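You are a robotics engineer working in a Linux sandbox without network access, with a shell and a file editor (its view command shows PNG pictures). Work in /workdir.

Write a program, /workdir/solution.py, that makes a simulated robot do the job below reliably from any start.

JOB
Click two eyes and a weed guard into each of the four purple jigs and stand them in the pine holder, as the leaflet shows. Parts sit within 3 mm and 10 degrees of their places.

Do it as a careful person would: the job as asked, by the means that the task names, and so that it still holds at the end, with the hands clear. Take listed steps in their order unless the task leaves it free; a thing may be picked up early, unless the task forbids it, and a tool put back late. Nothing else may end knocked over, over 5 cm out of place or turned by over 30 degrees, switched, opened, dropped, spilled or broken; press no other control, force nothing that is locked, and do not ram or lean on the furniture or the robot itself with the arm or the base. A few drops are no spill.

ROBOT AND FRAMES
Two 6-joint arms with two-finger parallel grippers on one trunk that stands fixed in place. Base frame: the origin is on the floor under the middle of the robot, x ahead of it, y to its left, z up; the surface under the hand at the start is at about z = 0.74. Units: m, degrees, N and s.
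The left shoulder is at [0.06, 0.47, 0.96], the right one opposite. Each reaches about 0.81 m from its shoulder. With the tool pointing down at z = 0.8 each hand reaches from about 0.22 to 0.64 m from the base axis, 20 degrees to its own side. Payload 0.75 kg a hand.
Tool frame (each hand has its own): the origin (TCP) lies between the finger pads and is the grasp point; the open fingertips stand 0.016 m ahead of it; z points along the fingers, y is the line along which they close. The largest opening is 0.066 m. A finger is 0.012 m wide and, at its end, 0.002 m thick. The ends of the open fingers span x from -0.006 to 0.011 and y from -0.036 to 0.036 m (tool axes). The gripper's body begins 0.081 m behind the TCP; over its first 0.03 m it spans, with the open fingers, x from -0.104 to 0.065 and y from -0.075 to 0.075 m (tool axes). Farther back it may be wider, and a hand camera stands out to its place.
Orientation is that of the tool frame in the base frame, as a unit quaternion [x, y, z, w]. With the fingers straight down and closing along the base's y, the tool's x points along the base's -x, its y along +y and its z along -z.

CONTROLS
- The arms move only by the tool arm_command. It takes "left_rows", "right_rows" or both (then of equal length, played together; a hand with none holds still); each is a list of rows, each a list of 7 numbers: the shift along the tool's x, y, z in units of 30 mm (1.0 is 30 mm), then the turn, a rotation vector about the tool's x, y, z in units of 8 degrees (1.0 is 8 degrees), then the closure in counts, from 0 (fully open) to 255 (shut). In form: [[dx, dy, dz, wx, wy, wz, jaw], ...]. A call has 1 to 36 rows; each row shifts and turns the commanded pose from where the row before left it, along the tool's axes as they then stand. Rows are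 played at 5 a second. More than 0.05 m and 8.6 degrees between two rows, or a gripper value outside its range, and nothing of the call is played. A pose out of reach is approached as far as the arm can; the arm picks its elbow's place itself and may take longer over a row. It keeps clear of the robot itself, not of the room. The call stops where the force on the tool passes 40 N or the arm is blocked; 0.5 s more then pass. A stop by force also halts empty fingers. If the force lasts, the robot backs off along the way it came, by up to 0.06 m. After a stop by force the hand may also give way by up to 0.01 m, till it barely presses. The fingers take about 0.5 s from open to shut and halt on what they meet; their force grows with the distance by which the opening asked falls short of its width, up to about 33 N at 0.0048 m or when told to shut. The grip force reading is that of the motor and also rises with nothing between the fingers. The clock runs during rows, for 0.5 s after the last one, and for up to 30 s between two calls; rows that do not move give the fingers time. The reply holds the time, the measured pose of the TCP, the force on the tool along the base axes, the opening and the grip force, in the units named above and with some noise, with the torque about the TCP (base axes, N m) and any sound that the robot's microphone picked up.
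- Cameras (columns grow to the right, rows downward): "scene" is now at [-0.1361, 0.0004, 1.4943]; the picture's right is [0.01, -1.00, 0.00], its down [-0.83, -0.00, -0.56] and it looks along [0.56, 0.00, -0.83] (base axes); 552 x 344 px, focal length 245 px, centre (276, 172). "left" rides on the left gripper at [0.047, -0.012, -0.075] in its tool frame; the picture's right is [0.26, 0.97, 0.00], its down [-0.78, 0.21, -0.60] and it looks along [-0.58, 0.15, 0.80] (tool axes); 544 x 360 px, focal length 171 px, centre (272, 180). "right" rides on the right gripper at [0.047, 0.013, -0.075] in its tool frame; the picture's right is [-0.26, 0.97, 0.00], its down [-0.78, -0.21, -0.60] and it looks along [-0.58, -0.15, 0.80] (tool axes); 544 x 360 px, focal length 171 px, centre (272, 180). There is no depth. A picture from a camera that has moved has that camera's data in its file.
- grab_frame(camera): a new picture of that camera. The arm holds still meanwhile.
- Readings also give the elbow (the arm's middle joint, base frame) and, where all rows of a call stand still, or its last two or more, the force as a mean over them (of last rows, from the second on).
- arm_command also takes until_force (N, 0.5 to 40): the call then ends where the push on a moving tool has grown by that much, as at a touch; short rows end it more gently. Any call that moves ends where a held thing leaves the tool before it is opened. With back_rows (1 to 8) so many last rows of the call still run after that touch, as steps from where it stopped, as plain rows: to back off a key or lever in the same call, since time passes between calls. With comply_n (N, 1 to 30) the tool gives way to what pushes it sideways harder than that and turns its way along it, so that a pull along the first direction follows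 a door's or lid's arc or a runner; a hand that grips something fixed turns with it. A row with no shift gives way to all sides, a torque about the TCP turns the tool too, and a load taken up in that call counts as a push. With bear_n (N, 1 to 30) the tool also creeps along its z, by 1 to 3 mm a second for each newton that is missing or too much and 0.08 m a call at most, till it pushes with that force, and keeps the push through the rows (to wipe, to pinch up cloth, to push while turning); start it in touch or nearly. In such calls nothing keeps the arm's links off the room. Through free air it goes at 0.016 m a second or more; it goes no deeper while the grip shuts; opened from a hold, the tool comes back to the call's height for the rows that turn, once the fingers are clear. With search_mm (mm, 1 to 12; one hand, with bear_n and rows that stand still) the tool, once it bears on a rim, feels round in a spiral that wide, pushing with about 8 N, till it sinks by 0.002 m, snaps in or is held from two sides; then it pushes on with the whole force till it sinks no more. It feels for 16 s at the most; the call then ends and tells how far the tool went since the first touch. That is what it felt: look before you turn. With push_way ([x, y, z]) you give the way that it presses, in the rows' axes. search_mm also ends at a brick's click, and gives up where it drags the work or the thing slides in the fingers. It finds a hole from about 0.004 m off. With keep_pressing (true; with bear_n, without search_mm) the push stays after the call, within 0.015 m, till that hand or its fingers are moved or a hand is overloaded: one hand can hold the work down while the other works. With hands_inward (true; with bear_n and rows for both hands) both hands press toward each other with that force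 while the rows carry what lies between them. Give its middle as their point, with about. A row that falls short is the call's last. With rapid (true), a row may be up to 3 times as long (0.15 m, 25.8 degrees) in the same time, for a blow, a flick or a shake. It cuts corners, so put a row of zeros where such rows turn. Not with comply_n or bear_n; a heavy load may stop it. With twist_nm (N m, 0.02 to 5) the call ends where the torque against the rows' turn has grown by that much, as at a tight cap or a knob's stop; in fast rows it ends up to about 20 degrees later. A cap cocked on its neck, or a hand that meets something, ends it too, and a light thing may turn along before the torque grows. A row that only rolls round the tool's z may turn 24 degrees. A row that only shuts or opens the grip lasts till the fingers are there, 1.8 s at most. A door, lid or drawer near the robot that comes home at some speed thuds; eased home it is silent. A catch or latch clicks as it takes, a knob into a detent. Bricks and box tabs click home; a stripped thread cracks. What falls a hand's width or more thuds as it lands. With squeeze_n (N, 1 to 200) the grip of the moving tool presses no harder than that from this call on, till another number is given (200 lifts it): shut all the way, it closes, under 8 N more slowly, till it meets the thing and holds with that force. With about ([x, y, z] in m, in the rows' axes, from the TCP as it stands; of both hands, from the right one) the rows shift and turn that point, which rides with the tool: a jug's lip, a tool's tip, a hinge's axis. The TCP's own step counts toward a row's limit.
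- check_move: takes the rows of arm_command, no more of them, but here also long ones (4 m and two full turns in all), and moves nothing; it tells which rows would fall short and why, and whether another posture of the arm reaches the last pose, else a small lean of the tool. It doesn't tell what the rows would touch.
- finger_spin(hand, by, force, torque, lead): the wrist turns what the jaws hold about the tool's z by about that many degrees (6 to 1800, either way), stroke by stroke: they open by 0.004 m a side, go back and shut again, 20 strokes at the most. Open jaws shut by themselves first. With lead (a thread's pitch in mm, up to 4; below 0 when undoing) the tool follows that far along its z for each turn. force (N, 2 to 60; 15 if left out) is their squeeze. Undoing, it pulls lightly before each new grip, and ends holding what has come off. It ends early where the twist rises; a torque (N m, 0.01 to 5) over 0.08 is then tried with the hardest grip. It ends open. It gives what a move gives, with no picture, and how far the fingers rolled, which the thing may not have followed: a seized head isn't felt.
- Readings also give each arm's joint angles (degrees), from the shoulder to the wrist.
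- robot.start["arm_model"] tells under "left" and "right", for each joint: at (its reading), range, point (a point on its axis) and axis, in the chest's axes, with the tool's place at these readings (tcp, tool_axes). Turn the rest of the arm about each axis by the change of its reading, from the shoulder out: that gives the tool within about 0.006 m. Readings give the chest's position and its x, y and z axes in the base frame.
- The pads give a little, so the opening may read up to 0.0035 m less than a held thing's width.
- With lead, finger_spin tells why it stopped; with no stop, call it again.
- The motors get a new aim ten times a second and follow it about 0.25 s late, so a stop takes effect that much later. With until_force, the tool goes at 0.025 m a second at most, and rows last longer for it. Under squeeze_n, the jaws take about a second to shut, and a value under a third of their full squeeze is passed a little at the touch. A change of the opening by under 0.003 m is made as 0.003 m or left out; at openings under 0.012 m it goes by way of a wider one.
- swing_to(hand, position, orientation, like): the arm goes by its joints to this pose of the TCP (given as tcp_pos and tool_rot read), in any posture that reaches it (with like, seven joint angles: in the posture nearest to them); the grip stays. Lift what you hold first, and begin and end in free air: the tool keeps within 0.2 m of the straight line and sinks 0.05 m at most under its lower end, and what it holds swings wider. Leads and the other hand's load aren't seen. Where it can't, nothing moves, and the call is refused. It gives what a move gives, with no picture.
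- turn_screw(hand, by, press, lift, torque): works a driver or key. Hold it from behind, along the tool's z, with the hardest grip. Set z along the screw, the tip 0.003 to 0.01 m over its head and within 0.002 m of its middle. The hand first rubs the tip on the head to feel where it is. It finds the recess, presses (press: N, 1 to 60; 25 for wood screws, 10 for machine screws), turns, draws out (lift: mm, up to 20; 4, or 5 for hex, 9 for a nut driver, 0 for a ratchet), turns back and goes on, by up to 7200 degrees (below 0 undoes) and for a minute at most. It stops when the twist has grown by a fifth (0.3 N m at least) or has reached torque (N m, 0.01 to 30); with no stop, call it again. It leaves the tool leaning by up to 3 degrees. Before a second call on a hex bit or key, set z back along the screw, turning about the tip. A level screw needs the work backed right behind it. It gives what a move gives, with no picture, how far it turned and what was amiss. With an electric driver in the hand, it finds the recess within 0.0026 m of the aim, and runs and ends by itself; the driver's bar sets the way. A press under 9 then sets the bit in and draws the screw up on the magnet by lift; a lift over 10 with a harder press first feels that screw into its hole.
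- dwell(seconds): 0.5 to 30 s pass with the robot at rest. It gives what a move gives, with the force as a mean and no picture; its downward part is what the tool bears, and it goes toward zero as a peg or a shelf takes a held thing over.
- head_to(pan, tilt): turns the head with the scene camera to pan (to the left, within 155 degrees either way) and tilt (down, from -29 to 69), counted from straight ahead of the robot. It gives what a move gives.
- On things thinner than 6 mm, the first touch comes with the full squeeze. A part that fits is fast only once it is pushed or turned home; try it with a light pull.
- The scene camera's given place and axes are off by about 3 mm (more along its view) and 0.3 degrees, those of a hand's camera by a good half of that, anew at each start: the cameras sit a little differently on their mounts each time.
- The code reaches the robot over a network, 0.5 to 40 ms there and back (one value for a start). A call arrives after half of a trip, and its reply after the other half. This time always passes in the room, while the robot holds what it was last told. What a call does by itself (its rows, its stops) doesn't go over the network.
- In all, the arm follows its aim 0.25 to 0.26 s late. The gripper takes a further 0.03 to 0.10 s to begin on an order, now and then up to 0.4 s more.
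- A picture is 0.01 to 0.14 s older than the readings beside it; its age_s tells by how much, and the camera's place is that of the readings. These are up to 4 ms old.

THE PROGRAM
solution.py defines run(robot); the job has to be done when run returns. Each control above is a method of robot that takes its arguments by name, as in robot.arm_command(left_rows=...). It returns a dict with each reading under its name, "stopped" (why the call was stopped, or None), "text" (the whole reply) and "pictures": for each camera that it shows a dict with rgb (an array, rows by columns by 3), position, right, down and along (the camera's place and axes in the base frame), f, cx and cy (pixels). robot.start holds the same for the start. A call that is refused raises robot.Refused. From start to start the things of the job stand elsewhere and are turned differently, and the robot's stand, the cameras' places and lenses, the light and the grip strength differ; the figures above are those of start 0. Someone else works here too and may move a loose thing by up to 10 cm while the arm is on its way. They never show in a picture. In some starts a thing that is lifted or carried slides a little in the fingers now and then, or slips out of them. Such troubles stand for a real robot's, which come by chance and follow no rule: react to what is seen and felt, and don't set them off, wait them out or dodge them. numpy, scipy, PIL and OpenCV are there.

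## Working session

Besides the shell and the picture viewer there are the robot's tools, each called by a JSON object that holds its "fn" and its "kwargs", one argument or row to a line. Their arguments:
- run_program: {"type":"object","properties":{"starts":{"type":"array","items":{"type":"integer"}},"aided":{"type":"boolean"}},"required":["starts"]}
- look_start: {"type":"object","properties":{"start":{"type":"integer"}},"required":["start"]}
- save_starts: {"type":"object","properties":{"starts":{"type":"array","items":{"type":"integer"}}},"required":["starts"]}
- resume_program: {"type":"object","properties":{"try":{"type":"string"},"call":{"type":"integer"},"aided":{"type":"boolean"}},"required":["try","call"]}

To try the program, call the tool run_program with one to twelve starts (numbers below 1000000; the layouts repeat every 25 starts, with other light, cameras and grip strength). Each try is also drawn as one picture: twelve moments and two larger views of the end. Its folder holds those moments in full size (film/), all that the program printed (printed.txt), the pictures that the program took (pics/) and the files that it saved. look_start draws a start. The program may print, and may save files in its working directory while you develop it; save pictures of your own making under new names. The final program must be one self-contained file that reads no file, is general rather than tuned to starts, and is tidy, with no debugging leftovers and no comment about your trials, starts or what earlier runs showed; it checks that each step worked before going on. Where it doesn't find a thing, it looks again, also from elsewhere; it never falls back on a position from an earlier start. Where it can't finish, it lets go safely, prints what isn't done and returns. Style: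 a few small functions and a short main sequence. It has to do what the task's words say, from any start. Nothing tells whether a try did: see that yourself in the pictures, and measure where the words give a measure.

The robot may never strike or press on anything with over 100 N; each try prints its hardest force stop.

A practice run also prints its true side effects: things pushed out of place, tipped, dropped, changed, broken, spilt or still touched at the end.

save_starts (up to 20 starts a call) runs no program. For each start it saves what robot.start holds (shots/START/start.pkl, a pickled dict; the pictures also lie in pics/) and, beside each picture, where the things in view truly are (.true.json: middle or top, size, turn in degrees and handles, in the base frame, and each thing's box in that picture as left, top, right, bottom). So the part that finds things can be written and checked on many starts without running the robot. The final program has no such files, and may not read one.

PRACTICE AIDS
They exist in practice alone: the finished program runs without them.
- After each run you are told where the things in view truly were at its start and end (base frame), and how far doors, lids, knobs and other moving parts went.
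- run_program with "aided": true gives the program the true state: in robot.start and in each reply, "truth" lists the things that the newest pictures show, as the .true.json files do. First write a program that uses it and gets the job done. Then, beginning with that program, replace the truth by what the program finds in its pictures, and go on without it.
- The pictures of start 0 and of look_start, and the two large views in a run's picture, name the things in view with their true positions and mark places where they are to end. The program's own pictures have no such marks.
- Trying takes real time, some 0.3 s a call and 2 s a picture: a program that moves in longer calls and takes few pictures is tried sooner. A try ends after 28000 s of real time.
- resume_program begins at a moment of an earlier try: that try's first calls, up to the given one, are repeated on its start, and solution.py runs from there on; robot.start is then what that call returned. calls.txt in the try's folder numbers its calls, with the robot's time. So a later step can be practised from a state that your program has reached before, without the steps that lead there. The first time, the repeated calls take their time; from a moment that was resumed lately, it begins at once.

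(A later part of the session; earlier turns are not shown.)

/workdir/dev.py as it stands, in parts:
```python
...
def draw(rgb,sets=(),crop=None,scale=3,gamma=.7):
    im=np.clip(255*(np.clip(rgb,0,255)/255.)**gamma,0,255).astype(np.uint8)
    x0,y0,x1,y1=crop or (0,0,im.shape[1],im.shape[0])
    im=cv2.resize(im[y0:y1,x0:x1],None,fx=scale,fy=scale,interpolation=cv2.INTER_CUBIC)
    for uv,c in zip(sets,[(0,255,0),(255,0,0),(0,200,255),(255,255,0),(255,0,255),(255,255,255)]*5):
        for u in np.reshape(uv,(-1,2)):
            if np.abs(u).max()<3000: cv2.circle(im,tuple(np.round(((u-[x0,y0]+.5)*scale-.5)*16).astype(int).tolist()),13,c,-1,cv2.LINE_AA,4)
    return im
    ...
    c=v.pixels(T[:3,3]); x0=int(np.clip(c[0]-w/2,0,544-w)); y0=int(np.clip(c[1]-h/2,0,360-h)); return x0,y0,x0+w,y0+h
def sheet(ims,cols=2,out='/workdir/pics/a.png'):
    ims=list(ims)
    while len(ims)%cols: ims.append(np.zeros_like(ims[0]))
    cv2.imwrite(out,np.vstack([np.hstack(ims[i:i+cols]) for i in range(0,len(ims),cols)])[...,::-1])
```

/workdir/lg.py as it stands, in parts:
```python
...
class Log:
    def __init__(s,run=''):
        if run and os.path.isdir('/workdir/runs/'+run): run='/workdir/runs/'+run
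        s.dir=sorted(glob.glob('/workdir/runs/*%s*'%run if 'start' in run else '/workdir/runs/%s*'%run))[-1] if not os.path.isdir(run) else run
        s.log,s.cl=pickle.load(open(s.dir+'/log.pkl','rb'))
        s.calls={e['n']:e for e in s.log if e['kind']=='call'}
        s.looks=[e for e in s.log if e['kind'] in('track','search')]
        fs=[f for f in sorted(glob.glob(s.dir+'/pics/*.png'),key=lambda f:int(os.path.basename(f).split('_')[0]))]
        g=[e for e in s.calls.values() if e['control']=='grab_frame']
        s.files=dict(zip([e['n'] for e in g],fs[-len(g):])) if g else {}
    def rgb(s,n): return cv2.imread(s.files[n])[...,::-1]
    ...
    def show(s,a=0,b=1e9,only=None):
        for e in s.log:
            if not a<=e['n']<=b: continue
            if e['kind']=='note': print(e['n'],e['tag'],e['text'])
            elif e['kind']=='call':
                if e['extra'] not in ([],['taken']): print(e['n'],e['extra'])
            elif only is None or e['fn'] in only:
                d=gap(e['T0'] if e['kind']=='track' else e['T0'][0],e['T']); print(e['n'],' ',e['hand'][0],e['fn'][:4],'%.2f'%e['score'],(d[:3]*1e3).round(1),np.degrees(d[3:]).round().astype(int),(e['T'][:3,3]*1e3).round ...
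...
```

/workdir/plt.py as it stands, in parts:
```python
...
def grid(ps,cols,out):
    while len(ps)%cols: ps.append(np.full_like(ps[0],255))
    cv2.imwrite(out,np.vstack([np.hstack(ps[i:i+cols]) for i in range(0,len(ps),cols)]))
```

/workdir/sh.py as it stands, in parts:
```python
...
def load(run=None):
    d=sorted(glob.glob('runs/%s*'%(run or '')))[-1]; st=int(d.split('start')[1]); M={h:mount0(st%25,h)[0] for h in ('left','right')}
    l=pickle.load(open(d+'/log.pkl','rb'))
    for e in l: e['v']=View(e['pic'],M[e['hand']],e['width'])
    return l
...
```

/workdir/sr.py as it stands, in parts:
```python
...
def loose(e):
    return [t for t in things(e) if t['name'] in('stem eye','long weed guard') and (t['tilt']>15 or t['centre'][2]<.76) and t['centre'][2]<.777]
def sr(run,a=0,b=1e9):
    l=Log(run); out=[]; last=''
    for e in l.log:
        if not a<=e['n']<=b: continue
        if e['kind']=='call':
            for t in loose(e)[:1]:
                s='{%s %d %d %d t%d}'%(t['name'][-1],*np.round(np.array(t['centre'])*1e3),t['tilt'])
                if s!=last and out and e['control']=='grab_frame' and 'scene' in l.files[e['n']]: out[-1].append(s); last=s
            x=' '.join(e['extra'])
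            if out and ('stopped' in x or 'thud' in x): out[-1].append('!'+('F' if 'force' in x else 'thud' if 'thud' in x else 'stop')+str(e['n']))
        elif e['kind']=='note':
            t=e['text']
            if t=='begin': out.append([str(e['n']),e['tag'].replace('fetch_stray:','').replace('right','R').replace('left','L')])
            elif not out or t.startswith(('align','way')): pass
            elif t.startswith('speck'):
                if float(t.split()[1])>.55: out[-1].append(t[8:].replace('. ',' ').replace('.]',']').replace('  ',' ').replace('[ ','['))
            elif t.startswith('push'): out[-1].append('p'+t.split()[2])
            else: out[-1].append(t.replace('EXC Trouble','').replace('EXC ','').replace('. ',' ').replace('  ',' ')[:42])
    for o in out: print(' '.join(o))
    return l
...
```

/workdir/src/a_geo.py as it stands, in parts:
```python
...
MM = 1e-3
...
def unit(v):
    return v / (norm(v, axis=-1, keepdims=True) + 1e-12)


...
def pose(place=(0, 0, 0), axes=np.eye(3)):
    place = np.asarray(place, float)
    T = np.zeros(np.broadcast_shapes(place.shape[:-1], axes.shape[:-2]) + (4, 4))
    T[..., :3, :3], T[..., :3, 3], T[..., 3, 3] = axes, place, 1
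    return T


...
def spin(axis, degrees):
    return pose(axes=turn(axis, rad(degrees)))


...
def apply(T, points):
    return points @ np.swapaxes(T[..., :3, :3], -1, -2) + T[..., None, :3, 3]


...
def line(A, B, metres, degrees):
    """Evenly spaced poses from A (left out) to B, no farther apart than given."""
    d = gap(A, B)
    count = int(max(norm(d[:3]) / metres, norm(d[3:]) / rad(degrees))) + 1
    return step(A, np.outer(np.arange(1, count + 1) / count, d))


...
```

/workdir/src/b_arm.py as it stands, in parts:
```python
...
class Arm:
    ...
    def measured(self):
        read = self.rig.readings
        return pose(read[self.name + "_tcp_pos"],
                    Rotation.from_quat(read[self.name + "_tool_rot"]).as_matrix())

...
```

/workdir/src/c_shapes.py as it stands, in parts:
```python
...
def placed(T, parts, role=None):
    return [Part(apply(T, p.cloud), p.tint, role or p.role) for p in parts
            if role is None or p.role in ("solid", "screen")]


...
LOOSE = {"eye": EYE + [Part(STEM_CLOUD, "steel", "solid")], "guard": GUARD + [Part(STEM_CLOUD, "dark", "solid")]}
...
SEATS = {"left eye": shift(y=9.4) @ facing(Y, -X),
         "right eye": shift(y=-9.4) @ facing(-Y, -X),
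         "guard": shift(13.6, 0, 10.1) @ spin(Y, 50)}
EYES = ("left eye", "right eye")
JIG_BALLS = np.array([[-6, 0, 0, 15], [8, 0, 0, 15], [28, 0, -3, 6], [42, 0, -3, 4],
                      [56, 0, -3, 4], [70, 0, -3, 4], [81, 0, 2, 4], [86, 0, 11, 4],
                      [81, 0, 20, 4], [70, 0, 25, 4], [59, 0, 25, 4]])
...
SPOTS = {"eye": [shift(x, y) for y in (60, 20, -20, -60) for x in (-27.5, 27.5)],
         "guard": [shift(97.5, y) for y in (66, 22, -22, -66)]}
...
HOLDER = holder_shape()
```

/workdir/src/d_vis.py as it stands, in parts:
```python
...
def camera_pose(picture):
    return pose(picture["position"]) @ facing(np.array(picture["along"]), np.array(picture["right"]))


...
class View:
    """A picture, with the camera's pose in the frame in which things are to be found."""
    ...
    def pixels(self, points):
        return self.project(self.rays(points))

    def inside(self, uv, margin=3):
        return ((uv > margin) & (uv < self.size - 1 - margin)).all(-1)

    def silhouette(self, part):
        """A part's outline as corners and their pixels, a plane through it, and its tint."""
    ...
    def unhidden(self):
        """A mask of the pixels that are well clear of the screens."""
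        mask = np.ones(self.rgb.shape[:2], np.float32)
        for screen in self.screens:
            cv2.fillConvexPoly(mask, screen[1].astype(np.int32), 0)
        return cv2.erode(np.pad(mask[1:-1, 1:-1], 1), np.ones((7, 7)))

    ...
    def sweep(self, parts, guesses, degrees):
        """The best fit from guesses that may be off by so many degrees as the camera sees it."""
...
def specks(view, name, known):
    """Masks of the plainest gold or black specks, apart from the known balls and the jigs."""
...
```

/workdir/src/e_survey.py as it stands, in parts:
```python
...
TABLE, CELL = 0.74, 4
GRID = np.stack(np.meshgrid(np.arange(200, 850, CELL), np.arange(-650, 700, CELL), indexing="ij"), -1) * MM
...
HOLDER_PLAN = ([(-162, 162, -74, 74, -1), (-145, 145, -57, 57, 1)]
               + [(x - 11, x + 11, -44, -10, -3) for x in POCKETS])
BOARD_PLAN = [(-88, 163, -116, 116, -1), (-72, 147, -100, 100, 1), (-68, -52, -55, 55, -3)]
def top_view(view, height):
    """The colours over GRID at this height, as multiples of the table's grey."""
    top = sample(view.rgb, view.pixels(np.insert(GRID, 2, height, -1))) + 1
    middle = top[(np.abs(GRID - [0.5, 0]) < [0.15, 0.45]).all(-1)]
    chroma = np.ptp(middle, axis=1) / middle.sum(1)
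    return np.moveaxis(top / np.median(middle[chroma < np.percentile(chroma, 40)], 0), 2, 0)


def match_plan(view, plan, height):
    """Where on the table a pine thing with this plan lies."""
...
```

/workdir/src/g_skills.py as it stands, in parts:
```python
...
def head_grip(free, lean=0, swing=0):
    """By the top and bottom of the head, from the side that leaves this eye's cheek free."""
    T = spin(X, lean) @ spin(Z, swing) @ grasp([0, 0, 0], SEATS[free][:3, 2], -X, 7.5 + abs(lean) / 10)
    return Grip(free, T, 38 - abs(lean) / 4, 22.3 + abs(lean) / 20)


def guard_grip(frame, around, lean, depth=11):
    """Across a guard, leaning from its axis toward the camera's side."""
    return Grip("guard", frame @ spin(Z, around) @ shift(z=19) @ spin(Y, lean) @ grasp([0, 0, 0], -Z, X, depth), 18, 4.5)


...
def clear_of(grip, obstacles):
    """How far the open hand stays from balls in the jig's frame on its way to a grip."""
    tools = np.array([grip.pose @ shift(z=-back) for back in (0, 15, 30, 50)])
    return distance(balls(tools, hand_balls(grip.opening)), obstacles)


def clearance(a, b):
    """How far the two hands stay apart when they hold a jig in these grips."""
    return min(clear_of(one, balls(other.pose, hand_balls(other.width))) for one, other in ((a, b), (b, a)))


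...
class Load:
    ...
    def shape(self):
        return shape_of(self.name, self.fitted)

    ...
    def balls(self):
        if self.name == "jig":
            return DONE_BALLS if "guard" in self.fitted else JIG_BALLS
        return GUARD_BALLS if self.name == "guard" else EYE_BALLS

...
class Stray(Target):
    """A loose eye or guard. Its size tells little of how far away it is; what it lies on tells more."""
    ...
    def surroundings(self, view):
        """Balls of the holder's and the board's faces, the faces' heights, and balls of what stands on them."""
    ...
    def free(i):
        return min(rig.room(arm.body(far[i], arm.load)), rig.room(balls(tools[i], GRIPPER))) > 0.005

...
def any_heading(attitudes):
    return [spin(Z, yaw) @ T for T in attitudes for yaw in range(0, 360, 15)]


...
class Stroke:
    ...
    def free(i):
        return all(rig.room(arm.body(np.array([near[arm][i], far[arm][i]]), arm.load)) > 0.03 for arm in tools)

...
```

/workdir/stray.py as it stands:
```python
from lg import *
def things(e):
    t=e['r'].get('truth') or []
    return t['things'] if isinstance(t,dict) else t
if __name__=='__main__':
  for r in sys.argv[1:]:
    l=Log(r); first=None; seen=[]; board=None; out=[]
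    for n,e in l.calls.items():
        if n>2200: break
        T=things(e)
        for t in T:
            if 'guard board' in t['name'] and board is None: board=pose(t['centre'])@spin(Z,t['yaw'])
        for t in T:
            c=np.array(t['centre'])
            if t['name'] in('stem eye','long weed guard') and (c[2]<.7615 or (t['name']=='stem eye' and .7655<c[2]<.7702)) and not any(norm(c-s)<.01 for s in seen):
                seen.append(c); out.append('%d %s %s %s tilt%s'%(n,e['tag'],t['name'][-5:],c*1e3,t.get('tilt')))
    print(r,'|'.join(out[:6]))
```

```bash
cd /workdir && cat > /tmp/g5.py <<'E'
import sys; sys.path.insert(0,'/workdir')
from lg import *
from types import SimpleNamespace as NS
cases=pickle.load(open('/tmp/cases.pkl','rb')); out=[]; HB={}
part=int(sys.argv[1])
for run,n,name,tool,mount,screens,pic,f,spic,sf,tr,al in cases[part::4]:
    if sf not in HB:
        p=dict(spic,rgb=cv2.imread(sf)[...,::-1]); v=View(p,camera_pose(p))
        H,B=match_plan(v,HOLDER_PLAN,.758).pose,match_plan(v,BOARD_PLAN,.75).pose; H[2,3]=B[2,3]=.764; HB[sf]=H,B
    H,B=HB[sf]
    stock={k:{i for i,s in enumerate(SPOTS[k]) if any(t['name'].endswith(k) and t['tilt']<15 and norm((B@s)[:2,3]-t['centre'][:2])<.016 for t in al)} for k in SPOTS}
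    rig=NS(holder=H,board=B,standing={},back=max(apply(H,HOLDER[0].cloud)[:,0].max(),B[0,3]+.13),stock=stock)
    view=View(dict(pic,rgb=cv2.imread(f)[...,::-1]),mount); view.screens=screens
    s=Stray.__new__(Stray); s.arm=NS(rig=rig,tool=tool,mount=mount); s.shape=LOOSE[name]; s.points=np.vstack([p.cloud for p in s.shape])
    faces,heights,things=s.surroundings(view); camera=tool@mount
    resting = any_heading([spin(Y, 90)]) if name == "guard" else [spin(Y, 180), *any_heading(spin(Y, [15, 49, 90]))]
    res=[]
    for blob in specks(view,name,things):
        uv=np.argwhere(blob).mean(0)[::-1]; sight=unit(mount[:3,:3]@np.r_[uv-view.centre,view.focal])
        beside = norm(np.cross(faces[:, :3] - view.mount[:3, 3], sight), axis=1)
        ground, sight = heights[beside < 3 * MM].max(initial=TABLE), tool[:3, :3] @ sight
        place = camera[:3, 3] + sight * (ground + 0.004 - camera[2, 3]) / sight[2]
        if sight[2]>-.45: continue
        centred = pose(place, np.array(resting)[:, :3, :3]) @ pose(-s.points.mean(0))
        m=np.zeros(blob.shape,np.uint8)
        for p_ in placed(inv(tool)@centred[3],s.shape[:1] if name=='eye' else s.shape): cv2.fillConvexPoly(m,np.rint(view.silhouette(p_)[1]).astype(np.int32),1)
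        ratio=blob.sum()/max(m.sum(),1)
        if not .15<ratio<4: res.append((0,0,ratio,0,place,sight[2])); continue
        seen = view.sweep(s.shape, inv(tool) @ centred, 4)
        m[:]=0
        for p_ in placed(seen.pose,s.shape[:1] if name=='eye' else s.shape): cv2.fillConvexPoly(m,np.rint(view.silhouette(p_)[1]*16).astype(np.int32),1,shift=4)
        iou=(blob&(m>0)).sum()/(blob|(m>0)).sum()
        dr=norm(apply(seen.pose,s.points).mean(0)-mount[:3,3])/norm(place-camera[:3,3])
        res.append((seen.score,iou,ratio,dr,place,sight[2]))
    vis=[(np.array(t['centre']),view.pixels(apply(inv(tool),np.array([t['centre']]))[0])) for t in tr]
    out.append((run,n,name,res,vis,f,view.unhidden()[np.clip(int(vis[0][1][1]),0,359),np.clip(int(vis[0][1][0]),0,543)] if vis else 0))
pickle.dump(out,open('/tmp/g5_%d.pkl'%part,'wb'))
E
(OMP_NUM_THREADS=1 python /tmp/g5.py 0 & OMP_NUM_THREADS=1 python /tmp/g5.py 1; wait) 2>&1 | tail -5
cat > /tmp/g6.py <<'E'
import sys; sys.path.insert(0,'/workdir')
from lg import *
out=sum((pickle.load(open('/tmp/g5_%d.pkl'%k,'rb')) for k in (0,1)),[])
import matplotlib; matplotlib.use('Agg'); import matplotlib.pyplot as plt
fig,ax=plt.subplots(2,2,figsize=(13,9)); miss=[]
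for i,name in enumerate(('eye','guard')):
    P=[]
    for run,n,nm,res,vis,f,unh in out:
        if nm!=name: continue
        d=[min([norm(r[4][:2]-c[:2]) for c,_ in vis] or [1]) for r in res]
        for r,x in zip(res,d): P.append((*r[:4],x<.04 and x==min(d)))
        if unh and min(d or [1])>.04: miss.append((run,n,nm,vis[0][1].round()))
    P=np.array(P); t=P[:,4]>0
    for a,(u,v) in zip(ax[i],((0,1),(2,3))): a.plot(P[~t,u],P[~t,v],'rx'); a.plot(P[t,u],P[t,v],'g.'); a.set_title(name+(' score/iou' if u==0 else ' ratio/depth')); a.grid()
    ax[i,1].set_xlim(0,4)
plt.tight_layout(); plt.savefig('pics/a.png',dpi=90); print(len(out),miss)
E
python /tmp/g6.py
```

```text
Traceback (most recent call last):
  File "/tmp/g6.py", line 4, in <module>
    import matplotlib; matplotlib.use('Agg'); import matplotlib.pyplot as plt
    ^^^^^^^^^^^^^^^^^
ModuleNotFoundError: No module named 'matplotlib'
```

```bash
cd /workdir && cat > /tmp/g6.py <<'E'
import sys; sys.path.insert(0,'/workdir')
from lg import *
out=sum((pickle.load(open('/tmp/g5_%d.pkl'%k,'rb')) for k in (0,1)),[])
miss=[]; ims=[]
def sc(P,u,v,xm,ym,title):
    im=np.full((330,440,3),255,np.uint8)
    for k in range(11): cv2.line(im,(20+40*k,10),(20+40*k,310),(220,220,220)); cv2.line(im,(20,10+30*k),(420,10+30*k),(220,220,220))
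    for p in P: cv2.circle(im,(int(20+400*min(p[u]/xm,1)),int(310-300*min(p[v]/ym,1))),3,(0,150,0) if p[4] else (255,0,0),-1 if p[4] else 1)
    cv2.putText(im,title+' x<%g y<%g'%(xm,ym),(20,326),0,.45,(0,0,0)); return im
for i,name in enumerate(('eye','guard')):
    P=[]
    for run,n,nm,res,vis,f,unh in out:
        if nm!=name: continue
        d=[min([norm(r[4][:2]-c[:2]) for c,_ in vis] or [1]) for r in res]
        for r,x in zip(res,d): P.append((*r[:4],x<.04 and x==min(d)))
        if unh and min(d or [1])>.04: miss.append((run[-3:],n,nm,vis[0][1].round()))
    ims+=[sc(P,0,1,1,1,name+' score/iou'),sc(P,2,3,4,2,name+' ratio/depth')]
sheet(ims,2); print(len(out),miss)
E
python /tmp/g6.py
```

```text
172 [('105', 54, 'eye', array([282.,  68.])), ('105', 38, 'eye', array([259., 105.])), ('105', 80, 'eye', array([345.,  64.])), ('106', 397, 'guard', array([115., 183.])), ('115', 296, 'guard', array([360., 149.])), ('115', 527, 'guard', array([278., 135.])), ('106', 295, 'guard', array([108., 141.])), ('106', 400, 'guard', array([ 49., 255.])), ('107', 246, 'guard', array([289., 274.])), ('112', 390, 'guard', array([278., 127.])), ('115', 363, 'guard', array([261.,  78.])), ('115', 535, 'guard', array([188., 135.])), ('115', 578, 'guard', array([229., 212.]))]
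```

View /workdir/pics/a.png

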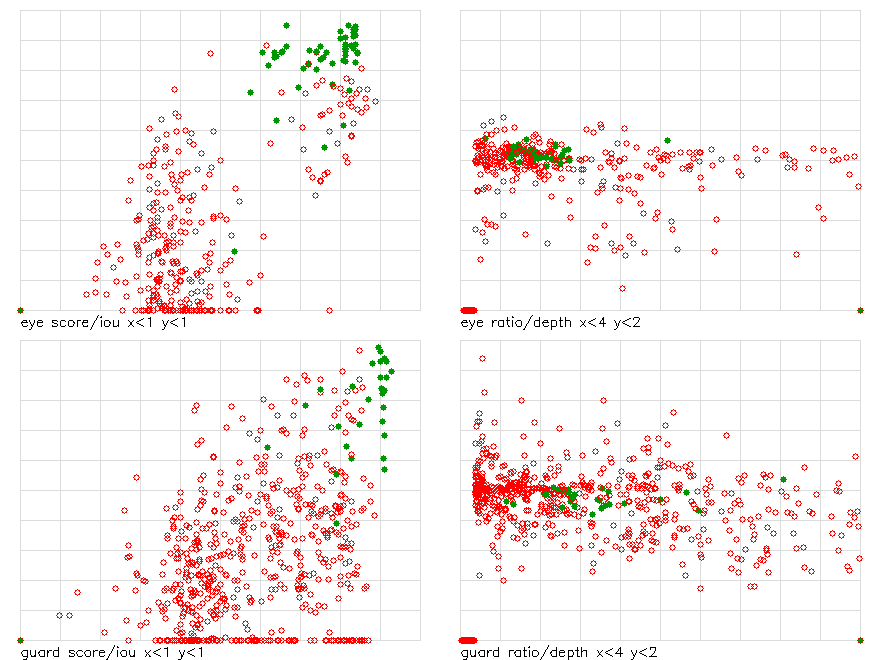

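```bash
cd /workdir && cat > /tmp/g7.py <<'E'
import sys; sys.path.insert(0,'/workdir')
from lg import *
out=sum((pickle.load(open('/tmp/g5_%d.pkl'%k,'rb')) for k in (0,1)),[])
cases={(c[0],c[1]):c for c in pickle.load(open('/tmp/cases.pkl','rb'))}
ims={'guard':[],'eye':[],'miss':[]}
for run,n,nm,res,vis,f,unh in out:
    c=cases[run,n]; rgb=cv2.imread(f)[...,::-1]; view=View(dict(c[6],rgb=rgb),c[4])
    d=[min([norm(r[4][:2]-q[:2]) for q,_ in vis] or [1]) for r in res]
    def crop(uv,t,col):
        x0=int(np.clip(uv[0]-50,0,444)); y0=int(np.clip(uv[1]-50,0,260)); im=draw(rgb,[uv],(x0,y0,x0+100,y0+100),1.4); cv2.putText(im,t,(1,11),0,.38,col,1); return im
    ok=False
    for r,x in zip(res,d):
        true=x<.04 and x==min(d); good=r[0]>.58 and r[1]>.55; ok|=true and good
        if good and not true: ims[nm].append(crop(view.pixels(apply(inv(c[3]),r[4][None])[0]),'%s %d %d %d'%(run[-3:],n,r[0]*100,r[1]*100),(255,255,0)))
    if unh and not ok: ims['miss'].append(crop(vis[0][1],'%s %d'%(run[-3:],n),(255,0,0)))
print({k:len(v) for k,v in ims.items()})
sheet(ims['guard'][::2][:33]+ims['eye'][::3][:11]+ims['miss'][:22],11)
E
python /tmp/g7.py
```

```text
{'guard': 58, 'eye': 37, 'miss': 19}
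```

View /workdir/pics/a.png

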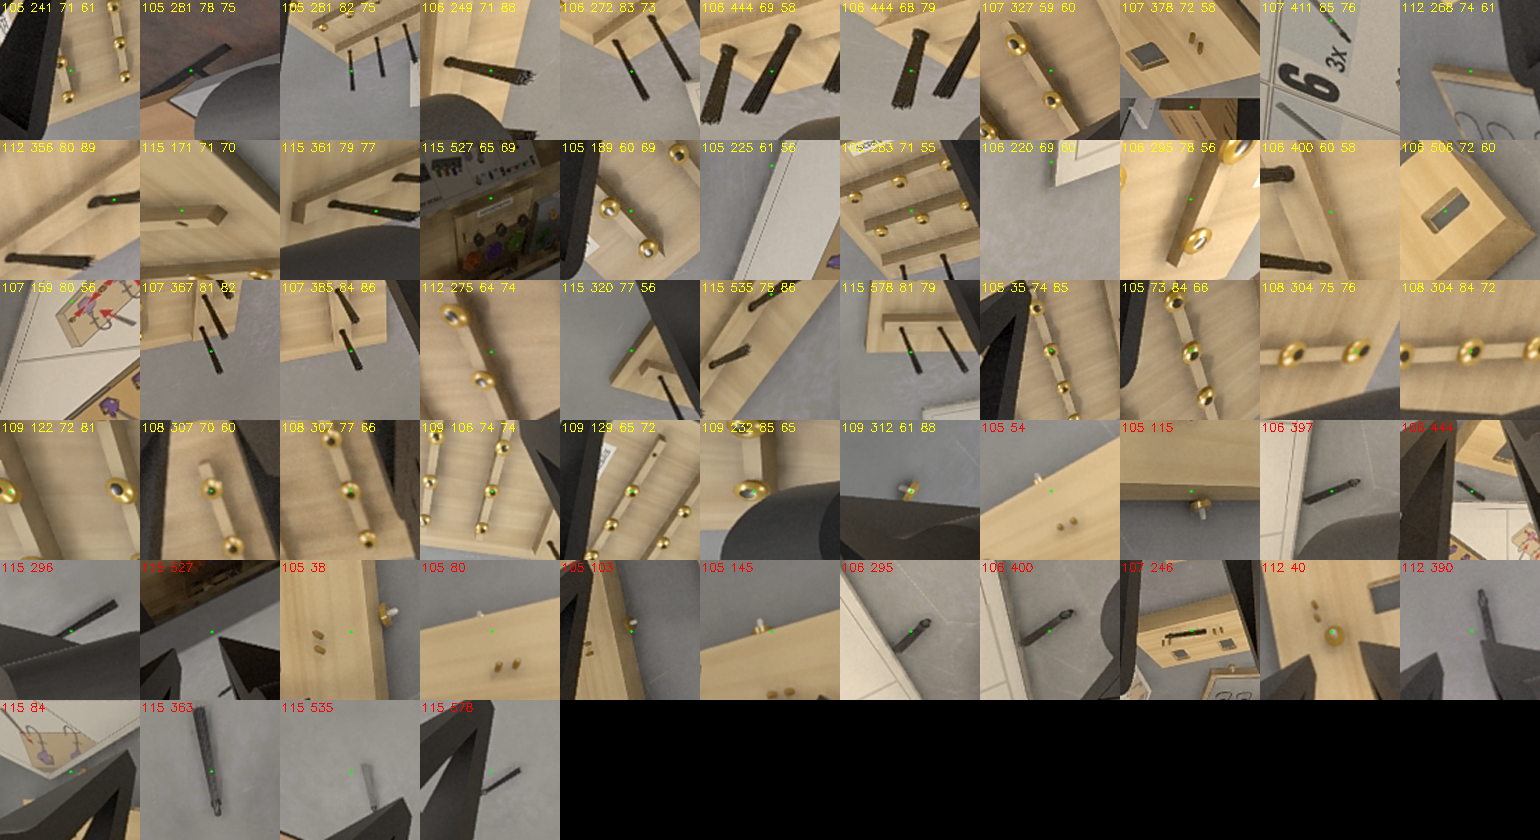

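```bash
cd /workdir && cp old/src7/d_vis.py src/d_vis.py && cat > /tmp/g8.py <<'E'
import sys; sys.path.insert(0,'/workdir')
from lg import *
cases=pickle.load(open('/tmp/cases.pkl','rb'))
P={'eye':[],'guard':[]}
for run,n,name,tool,mount,screens,pic,f,spic,sf,tr,al in cases:
    if not tr: continue
    view=View(dict(pic,rgb=cv2.imread(f)[...,::-1]),mount); view.screens=screens
    c=np.array(tr[0]['centre']); cam=tool@mount
    if unit(c-cam[:3,3])[2]>-.6: continue
    uv0=view.pixels(apply(inv(tool),c[None])[0]); free=view.unhidden()
    if not view.inside(uv0,15) or not free[int(uv0[1]),int(uv0[0])]: continue
    r,g,b=np.moveaxis(view.rgb+15,2,0)
    shade=np.log(g/b if name=='eye' else 1/g)
    contrast=cv2.morphologyEx(shade,cv2.MORPH_TOPHAT,np.ones((23,23)))
    mass=np.clip(contrast-.15,0,1)*np.clip(shade-np.percentile(shade[free>0],30)-.2,0,.6)*free
    mass=cv2.GaussianBlur(mass,(0,0),4 if name=='eye' else 10)
    v,u=np.nonzero((mass==cv2.dilate(mass,np.ones((15,15))))&(mass>.002))
    s=unit(np.insert(np.c_[u,v]-view.centre,2,view.focal,1)@cam[:3,:3].T); pl=cam[:3,3]+s*((c[2]-cam[2,3])/s[:,2:])
    d=norm(pl-c,axis=1); m=mass[v,u]; k=np.argsort(d)
    near=[(int(d[i]*1e3),int(m[i]*1e3)) for i in k if d[i]<.07][:4]
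    P[name].append('%s/%d %s'%(run[-3:],n,' '.join('%d:%d'%x for x in near)))
for k in P: print(k,len(P[k]),' | '.join(P[k][::2 if k=='eye' else 1]))
E
python /tmp/g8.py
```

```text
eye 93 105/35 4:66 | 105/45 8:39 38:3 | 105/54 28:6 | 105/64 19:72 31:24 | 105/73 9:62 38:51 39:42 | 105/87 7:6 32:4 | 105/103 6:26 62:19 | 105/113 19:39 | 105/143 6:15 | 106/31 3:243 | 106/37 4:205 | 106/66 1:197 57:10 69:7 | 106/75 1:195 58:6 | 108/32 8:91 37:5 | 108/38 8:195 54:19 59:3 | 108/51 5:125 54:6 60:3 | 108/57 15:196 | 108/91 6:73 | 108/124 12:85 | 108/129 12:103 63:2 | 108/257 10:8 | 108/262 6:50 | 108/304 8:234 59:4 | 109/37 5:47 | 109/46 1:86 | 109/55 3:170 | 109/64 2:156 | 109/73 3:174 | 109/82 2:152 | 109/99 2:160 | 109/108 1:186 | 109/138 2:183 | 109/208 2:170 | 109/218 1:201 | 109/235 0:182 | 109/245 1:183 | 109/254 3:139 | 109/263 2:170 | 112/33 10:119 38:16 39:13 48:12 | 112/40 5:115 20:9 50:3 58:3 | 112/82 4:83 | 112/100 7:39 | 112/105 12:131 | 112/139 10:134 | 112/148 6:60 | 112/153 11:176 | 115/98 11:166 22:4 24:5
guard 61 106/147 13:125 55:13 | 106/295 10:119 | 106/325 19:129 | 106/327 17:136 50:8 61:8 | 106/330 19:159 51:10 | 106/335 17:196 45:7 55:7 69:27 | 106/393 10:121 | 106/397 10:114 | 106/441 11:126 53:2 66:6 | 106/499 11:134 | 106/510 2:157 | 106/526 12:123 63:29 | 107/159 6:143 | 107/161 8:164 60:9 | 107/168 6:183 64:14 | 107/338 12:313 27:17 | 107/378 14:151 40:13 42:45 | 107/385 6:172 | 112/228 1:100 64:31 | 112/230 2:133 63:37 | 112/233 8:169 62:96 | 112/239 2:121 | 112/241 2:165 62:44 | 112/244 7:159 67:90 | 112/268 3:120 49:37 | 112/275 2:171 50:12 62:21 | 112/277 5:148 57:42 | 112/280 4:122 68:29 | 112/314 15:126 | 112/316 12:157 | 112/320 5:72 | 112/356 4:29 23:29 | 112/358 6:37 25:35 | 112/361 11:75 | 112/385 15:49 | 112/387 6:37 24:40 | 112/390 13:77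 | 115/157 6:158 49:27 | 115/160 19:145 | 115/166 19:31 67:46 | 115/168 11:76 63:53 | 115/171 7:97 | 115/204 18:108 | 115/206 16:163 | 115/262 12:77 | 115/267 23:182 | 115/296 18:121 | 115/320 15:74 | 115/361 16:119 | 115/363 19:141 | 115/366 5:163 | 115/423 15:59 | 115/425 18:159 | 115/470 7:165 | 115/493 25:131 | 115/535 22:3 | 115/537 7:215 | 115/540 1:56 | 115/578 16:54 | 115/580 5:178 | 115/583 2:105
```

```bash
cd /workdir && cat > /tmp/g9.py <<'E'
import sys; sys.path.insert(0,'/workdir')
from lg import *
ims=[]
for r,n0 in (('109',27),('109',239),('109',370),('112',129),('112',136),('109',86)):
    l=Log('032_start'+r)
    n=min(e['n'] for e in l.log if e['kind']=='note' and e['text'].startswith('EXC') and e['n']>n0)
    print(r,n,[e['text'] for e in l.log if e['kind']=='note' and e['n']==n])
    im=draw(l.rgb(n),scale=.9); cv2.putText(im,'%s %d'%(r,n),(3,14),0,.45,(255,255,0),1); ims.append(im)
sheet(ims,3)
E
python /tmp/g9.py
```

```text
109 30 ['speck 0.39 [434.  -1. 768.]', 'speck 0.34 [558.  34. 768.]', 'speck 0.41 [299. 163. 744.]', 'speck 0.37 [619.  51. 768.]', 'speck 0.32 [495.  17. 768.]', 'speck 0.43 [513. 342. 744.]', 'speck 0.46 [459. 342. 744.]', "EXC Trouble('the loose eye is not in sight')"]
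109 245 ['speck 0.47 [506.   7. 768.]', 'speck 0.38 [563.  19. 768.]', "EXC Trouble('the loose eye is not in sight')"]
109 375 ["EXC Trouble('the loose eye is not in sight')"]
112 132 ['speck 0.27 [ 613. -649.  744.]', "EXC Trouble('the loose eye is not in sight')"]
112 141 ["EXC Trouble('the loose eye is not in sight')"]
109 89 ['speck 0.34 [628.  59. 768.]', 'speck 0.30 [559.  41. 768.]', 'speck 0.38 [497.  22. 768.]', 'speck 0.41 [510. 351. 744.]', 'speck 0.45 [546. 352. 744.]', 'speck 0.30 [589. 147. 768.]', 'speck 0.45 [617. 355. 744.]', 'speck 0.38 [591. 352. 744.]', "EXC Trouble('the loose eye is not in sight')"]
```

View /workdir/pics/a.png

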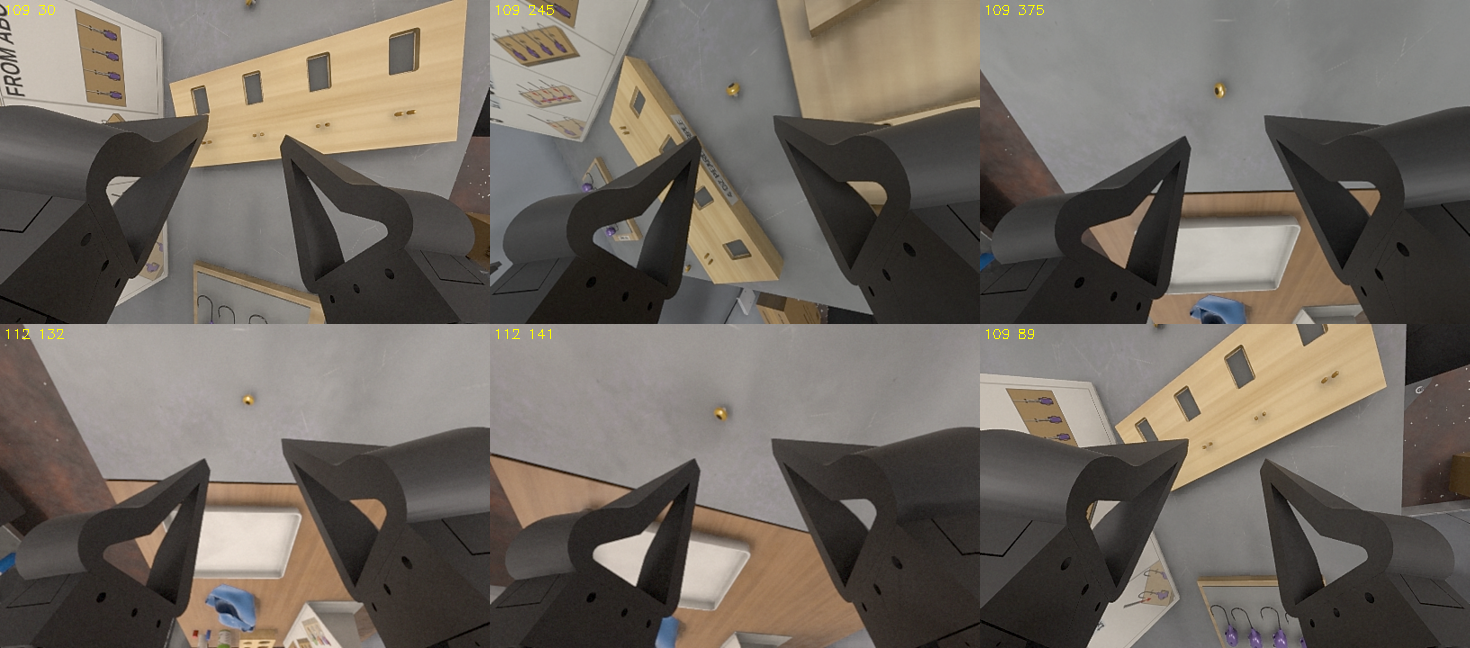

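```bash
cd /workdir && cat > /tmp/g10.py <<'E'
import sys; sys.path.insert(0,'/workdir')
from dev import *
for eye in EYES:
    h=head_grip(eye); s=-np.copysign(155,h.pose[1,3])
    print(eye,h.pose[1,3],[(lean,round(clearance(guard_grip(SEATS['guard'],s,lean)._replace(opening=11),h)*1e3,1),round(clear_of(guard_grip(SEATS['guard'],s,lean)._replace(opening=11),balls(pose(),JIG_BALLS))*1e3,1)) for lean in (20,45,55,65,75,90,105)])
E
python /tmp/g10.py; python - <<'E'
import sys; sys.path.insert(0,'/workdir')
from lg import *
l=Log('032_start112'); l.show(272,302,only=('update',))
E
```

```text
left eye -0.0074999999999925 [(20, np.float64(10.9), np.float64(6.5)), (45, np.float64(10.5), np.float64(11.5)), (55, np.float64(10.0), np.float64(11.4)), (65, np.float64(7.9), np.float64(11.2)), (75, np.float64(5.6), np.float64(11.0)), (90, np.float64(1.9), np.float64(10.5)), (105, np.float64(-1.9), np.float64(9.1))]
right eye 0.0074999999999925 [(20, np.float64(10.9), np.float64(6.5)), (45, np.float64(10.5), np.float64(11.5)), (55, np.float64(10.0), np.float64(11.4)), (65, np.float64(7.9), np.float64(11.2)), (75, np.float64(5.6), np.float64(11.0)), (90, np.float64(1.9), np.float64(10.5)), (105, np.float64(-1.9), np.float64(9.1))]
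272 fetch_stray:right,guard begin
275 fetch_stray:right,guard speck 0.77 [547. -80. 744.]
275 fetch_stray:right,guard speck 0.63 [ 425. -195.  756.]
275 fetch_stray:right,guard speck 0.56 [ 435. -234.  756.]
275 fetch_stray:right,guard speck 0.49 [ 369. -203.  756.]
275 fetch_stray:right,guard speck 0.67 [ 381. -248.  756.]
275 fetch_stray:right,guard speck 0.49 [ 490. -157.  756.]
275 fetch_stray:right,guard speck 0.46 [ 389. -142.  744.]
275 fetch_stray:right,guard speck 0.49 [ 494. -118.  744.]
275 fetch_stray:right,guard speck 0.50 [ 446. -129.  744.]
277 fetch_stray:right,guard speck 0.93 [548. -77. 744.]
277 fetch_stray:right,guard speck 0.75 [ 506. -122.  744.]
277 fetch_stray:right,guard speck 0.53 [ 377. -151.  744.]
277 fetch_stray:right,guard speck 0.53 [ 439. -137.  744.]
277 fetch_stray:right,guard speck 0.67 [ 469. -130.  744.]
277 fetch_stray:right,guard speck 0.53 [ 409. -173.  756.]
277 fetch_stray:right,guard speck 0.79 [ 510. -244.  756.]
277 fetch_stray:right,guard speck 0.31 [ 355. -183.  756.]
277 fetch_stray:right,guard speck 0.72 [ 541. -189.  744.]
279 fetch_stray:right,guard grip [80. 52. 29.] 30.31
280 fetch_stray:right,guard speck 0.65 [548. -80. 744.]
280 fetch_stray:right,guard speck 0.19 [ 376. -222.  768.]
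280 fetch_stray:right,guard speck 0.27 [393. -10. 768.]
280 fetch_stray:right,guard speck 0.20 [ 422. -211.  756.]
280 fetch_stray:right,guard speck 0.15 [ 433. -248.  756.]
280 fetch_stray:right,guard speck 0.19 [460.  21. 768.]
280 fetch_stray:right,guard speck 0.16 [ 485. -158.  756.]
280 fetch_stray:right,guard speck 0.22 [507.   8. 744.]
280 fetch_stray:right,guard speck 0.33 [542.  29. 744.]
280 fetch_stray:right,guard speck 0.19 [ 495. -127.  744.]
282   r upda 0.69 [ 1.4  1.8 -9.2] [ 1 -1  0] [21.5  1.3 52.7]
282 fetch_stray:right,guard align [-2.  -1.4  1.2] [-0.6  0.3  0.5] 0
284   r upda 0.66 [ 2.2  1.4 -8.1] [0 0 0] [22.2  0.6 29.2]
284 fetch_stray:right,guard align [-2.5 -0.5 -0.5] [-0.8  0.5  0.5] 0
286   r upda 0.72 [ 1.2 -0.5 -1.1] [0 0 0] [20.7 -1.1 35.3]
286 fetch_stray:right,guard align [-2.7  0.4  0.3] [-0.9  0.7  0.7] 0
288   r upda 0.70 [-0.6  0.3 -0.9] [0 0 0] [17.1 -0.3 36.7]
288 fetch_stray:right,guard align [ 0.5 -0.5 -0.2] [-1.   0.9  0.6] 0
290   r upda 0.67 [ 1.  -0.6 -2.5] [0 0 0] [16.2 -0.4 27.9]
290 fetch_stray:right,guard align [-0.9  0.2 -0.5] [-0.3  0.   0.4] 0
292 fetch_stray:right,guard ground 6.30
293   r upda 0.62 [ 0.2 -0.1 -3. ] [0 0 0] [ 9.4  0.8 23. ]
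293 fetch_stray:right,guard there [ 7.1 -1.5  3.4]
295   r upda 0.65 [-0.3  0.4 -3.2] [0 0 0] [16.6  0.4 22.9]
295 fetch_stray:right,guard align [ 1.1 -0.1 -0.2] [ 0.1 -0.3 -0.1] 0
297 fetch_stray:right,guard ground 1.54
298   r upda 0.60 [ 0.4  0.7 -1.3] [0 0 0] [16.4  1.3 22.3]
298   r upda 0.49 [ 2.7  1.  -8.8] [0 2 0] [19.1  2.3 13.5]
298 fetch_stray:right,guard there [ 1.3 -1.1  0.8]
299 fetch_stray:right,guard width 4.80
302 fetch_stray:right,guard regain 0.49 0.88 [ 8.3 14.3]
302 put_away:right begin
302 lay_down:right begin
302 lay_down:right way 43 0.05 0.89
```

```bash
cd /workdir && cat > /tmp/g11.py <<'E'
import sys; sys.path.insert(0,'/workdir')
from lg import *
from sr import loose
import os
if not os.path.exists('/tmp/drops.pkl'):
  D=[]
  for r in sorted(glob.glob('runs/03[12]_start*')):
    l=Log(os.path.basename(r))
    sc=[n for n,c in l.calls.items() if c['control']=='grab_frame' and 'scene' in l.files[n]]
    for e in l.log:
        if e['kind']=='note' and e['text'].startswith('LOST'):
            a=max(n for n in sc if n<e['n']); b=min([n for n in sc if n>e['n']] or [0])
            if not b: continue
            _,hand,name=e['text'].split()
            va,vb=(View(p,camera_pose(p)) for p in (dict(l.calls[n]['pic'],rgb=l.rgb(n)) for n in (a,b)))
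            old=loose(l.calls[a]); new=[t for t in loose(l.calls[b]) if all(norm(np.subtract(t['centre'],o['centre']))>.004 for o in old)]
            if new: D.append((r[5:],name,np.array(l.calls[e['n']]['r'][hand+'_tcp_pos']),np.array(new[0]['centre']),top_view(va,.75),top_view(vb,.75),match_plan(vb,HOLDER_PLAN,.758).pose))
  pickle.dump(D,open('/tmp/drops.pkl','wb'))
D=pickle.load(open('/tmp/drops.pkl','rb'))
def fresh(before,now,name,off,s):
    old,new=(np.log((g+off)/(b+off) if name=='eye' else 2/(g+off)) for _,g,b in (before,now))
    ch=cv2.GaussianBlur(np.minimum(new-old,new+.03),(0,0),s if name=='eye' else 2)
    return np.maximum(ch,0)/np.percentile(np.abs(ch),80)
print([int(norm((c-n)[:2])*1e3) for _,_,n,c,*_ in D])
for off,s,k,p in ((.3,1,3,4),(.3,1,2,4),(.3,.7,2,4),(.3,1.4,2,4),(.1,1,2,4),(.3,1,2,6),(.6,1,2,4)):
    res=[]
    for r,name,near,c,ta,tb,H in D:
        L=(1+(fresh(ta,tb,name,off,s)/k)**p)/(1+(norm(GRID-near[:2],axis=-1)/.12)**2)
        L*=(np.abs(GRID-[H[0,3],0])<[.22,.5]).all(-1)
        for t in range(30):
            q=GRID.reshape(-1,2)[L.argmax()]
            if norm(q-c[:2])<.04: break
            L*=1-.97*(norm(GRID-q,axis=-1)<.05)
        res.append(t)
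    print(off,s,k,p,res)
E
python /tmp/g11.py
```

```text
[16, 58, 175, 20, 141, 65, 35, 94, 28, 20, 63, 24, 51, 175, 191, 151, 175, 45, 69, 175, 90, 257, 22, 34, 366, 130, 100]
0.3 1 3 4 [0, 0, 0, 0, 0, 0, 0, 0, 0, 0, 0, 0, 1, 0, 0, 0, 0, 0, 0, 0, 0, 0, 0, 0, 0, 0, 0]
0.3 1 2 4 [0, 0, 0, 0, 0, 0, 0, 0, 0, 0, 0, 0, 1, 0, 0, 0, 0, 0, 0, 0, 0, 0, 0, 0, 0, 0, 0]
0.3 0.7 2 4 [0, 0, 0, 0, 0, 0, 0, 0, 0, 0, 0, 0, 1, 0, 0, 0, 0, 0, 0, 0, 0, 0, 0, 0, 0, 0, 0]
0.3 1.4 2 4 [0, 0, 0, 0, 0, 0, 0, 0, 0, 0, 0, 0, 1, 0, 0, 0, 0, 0, 0, 0, 0, 0, 0, 0, 0, 0, 0]
0.1 1 2 4 [0, 0, 0, 0, 0, 0, 0, 0, 0, 0, 0, 0, 1, 0, 0, 0, 0, 0, 0, 0, 0, 0, 0, 0, 0, 0, 0]
0.3 1 2 6 [0, 0, 0, 0, 0, 0, 0, 0, 0, 0, 0, 0, 1, 0, 0, 0, 0, 0, 0, 0, 0, 0, 0, 0, 0, 0, 0]
0.6 1 2 4 [0, 0, 0, 0, 0, 0, 0, 0, 0, 0, 0, 0, 1, 0, 0, 0, 0, 0, 0, 0, 0, 0, 0, 0, 0, 0, 0]
```

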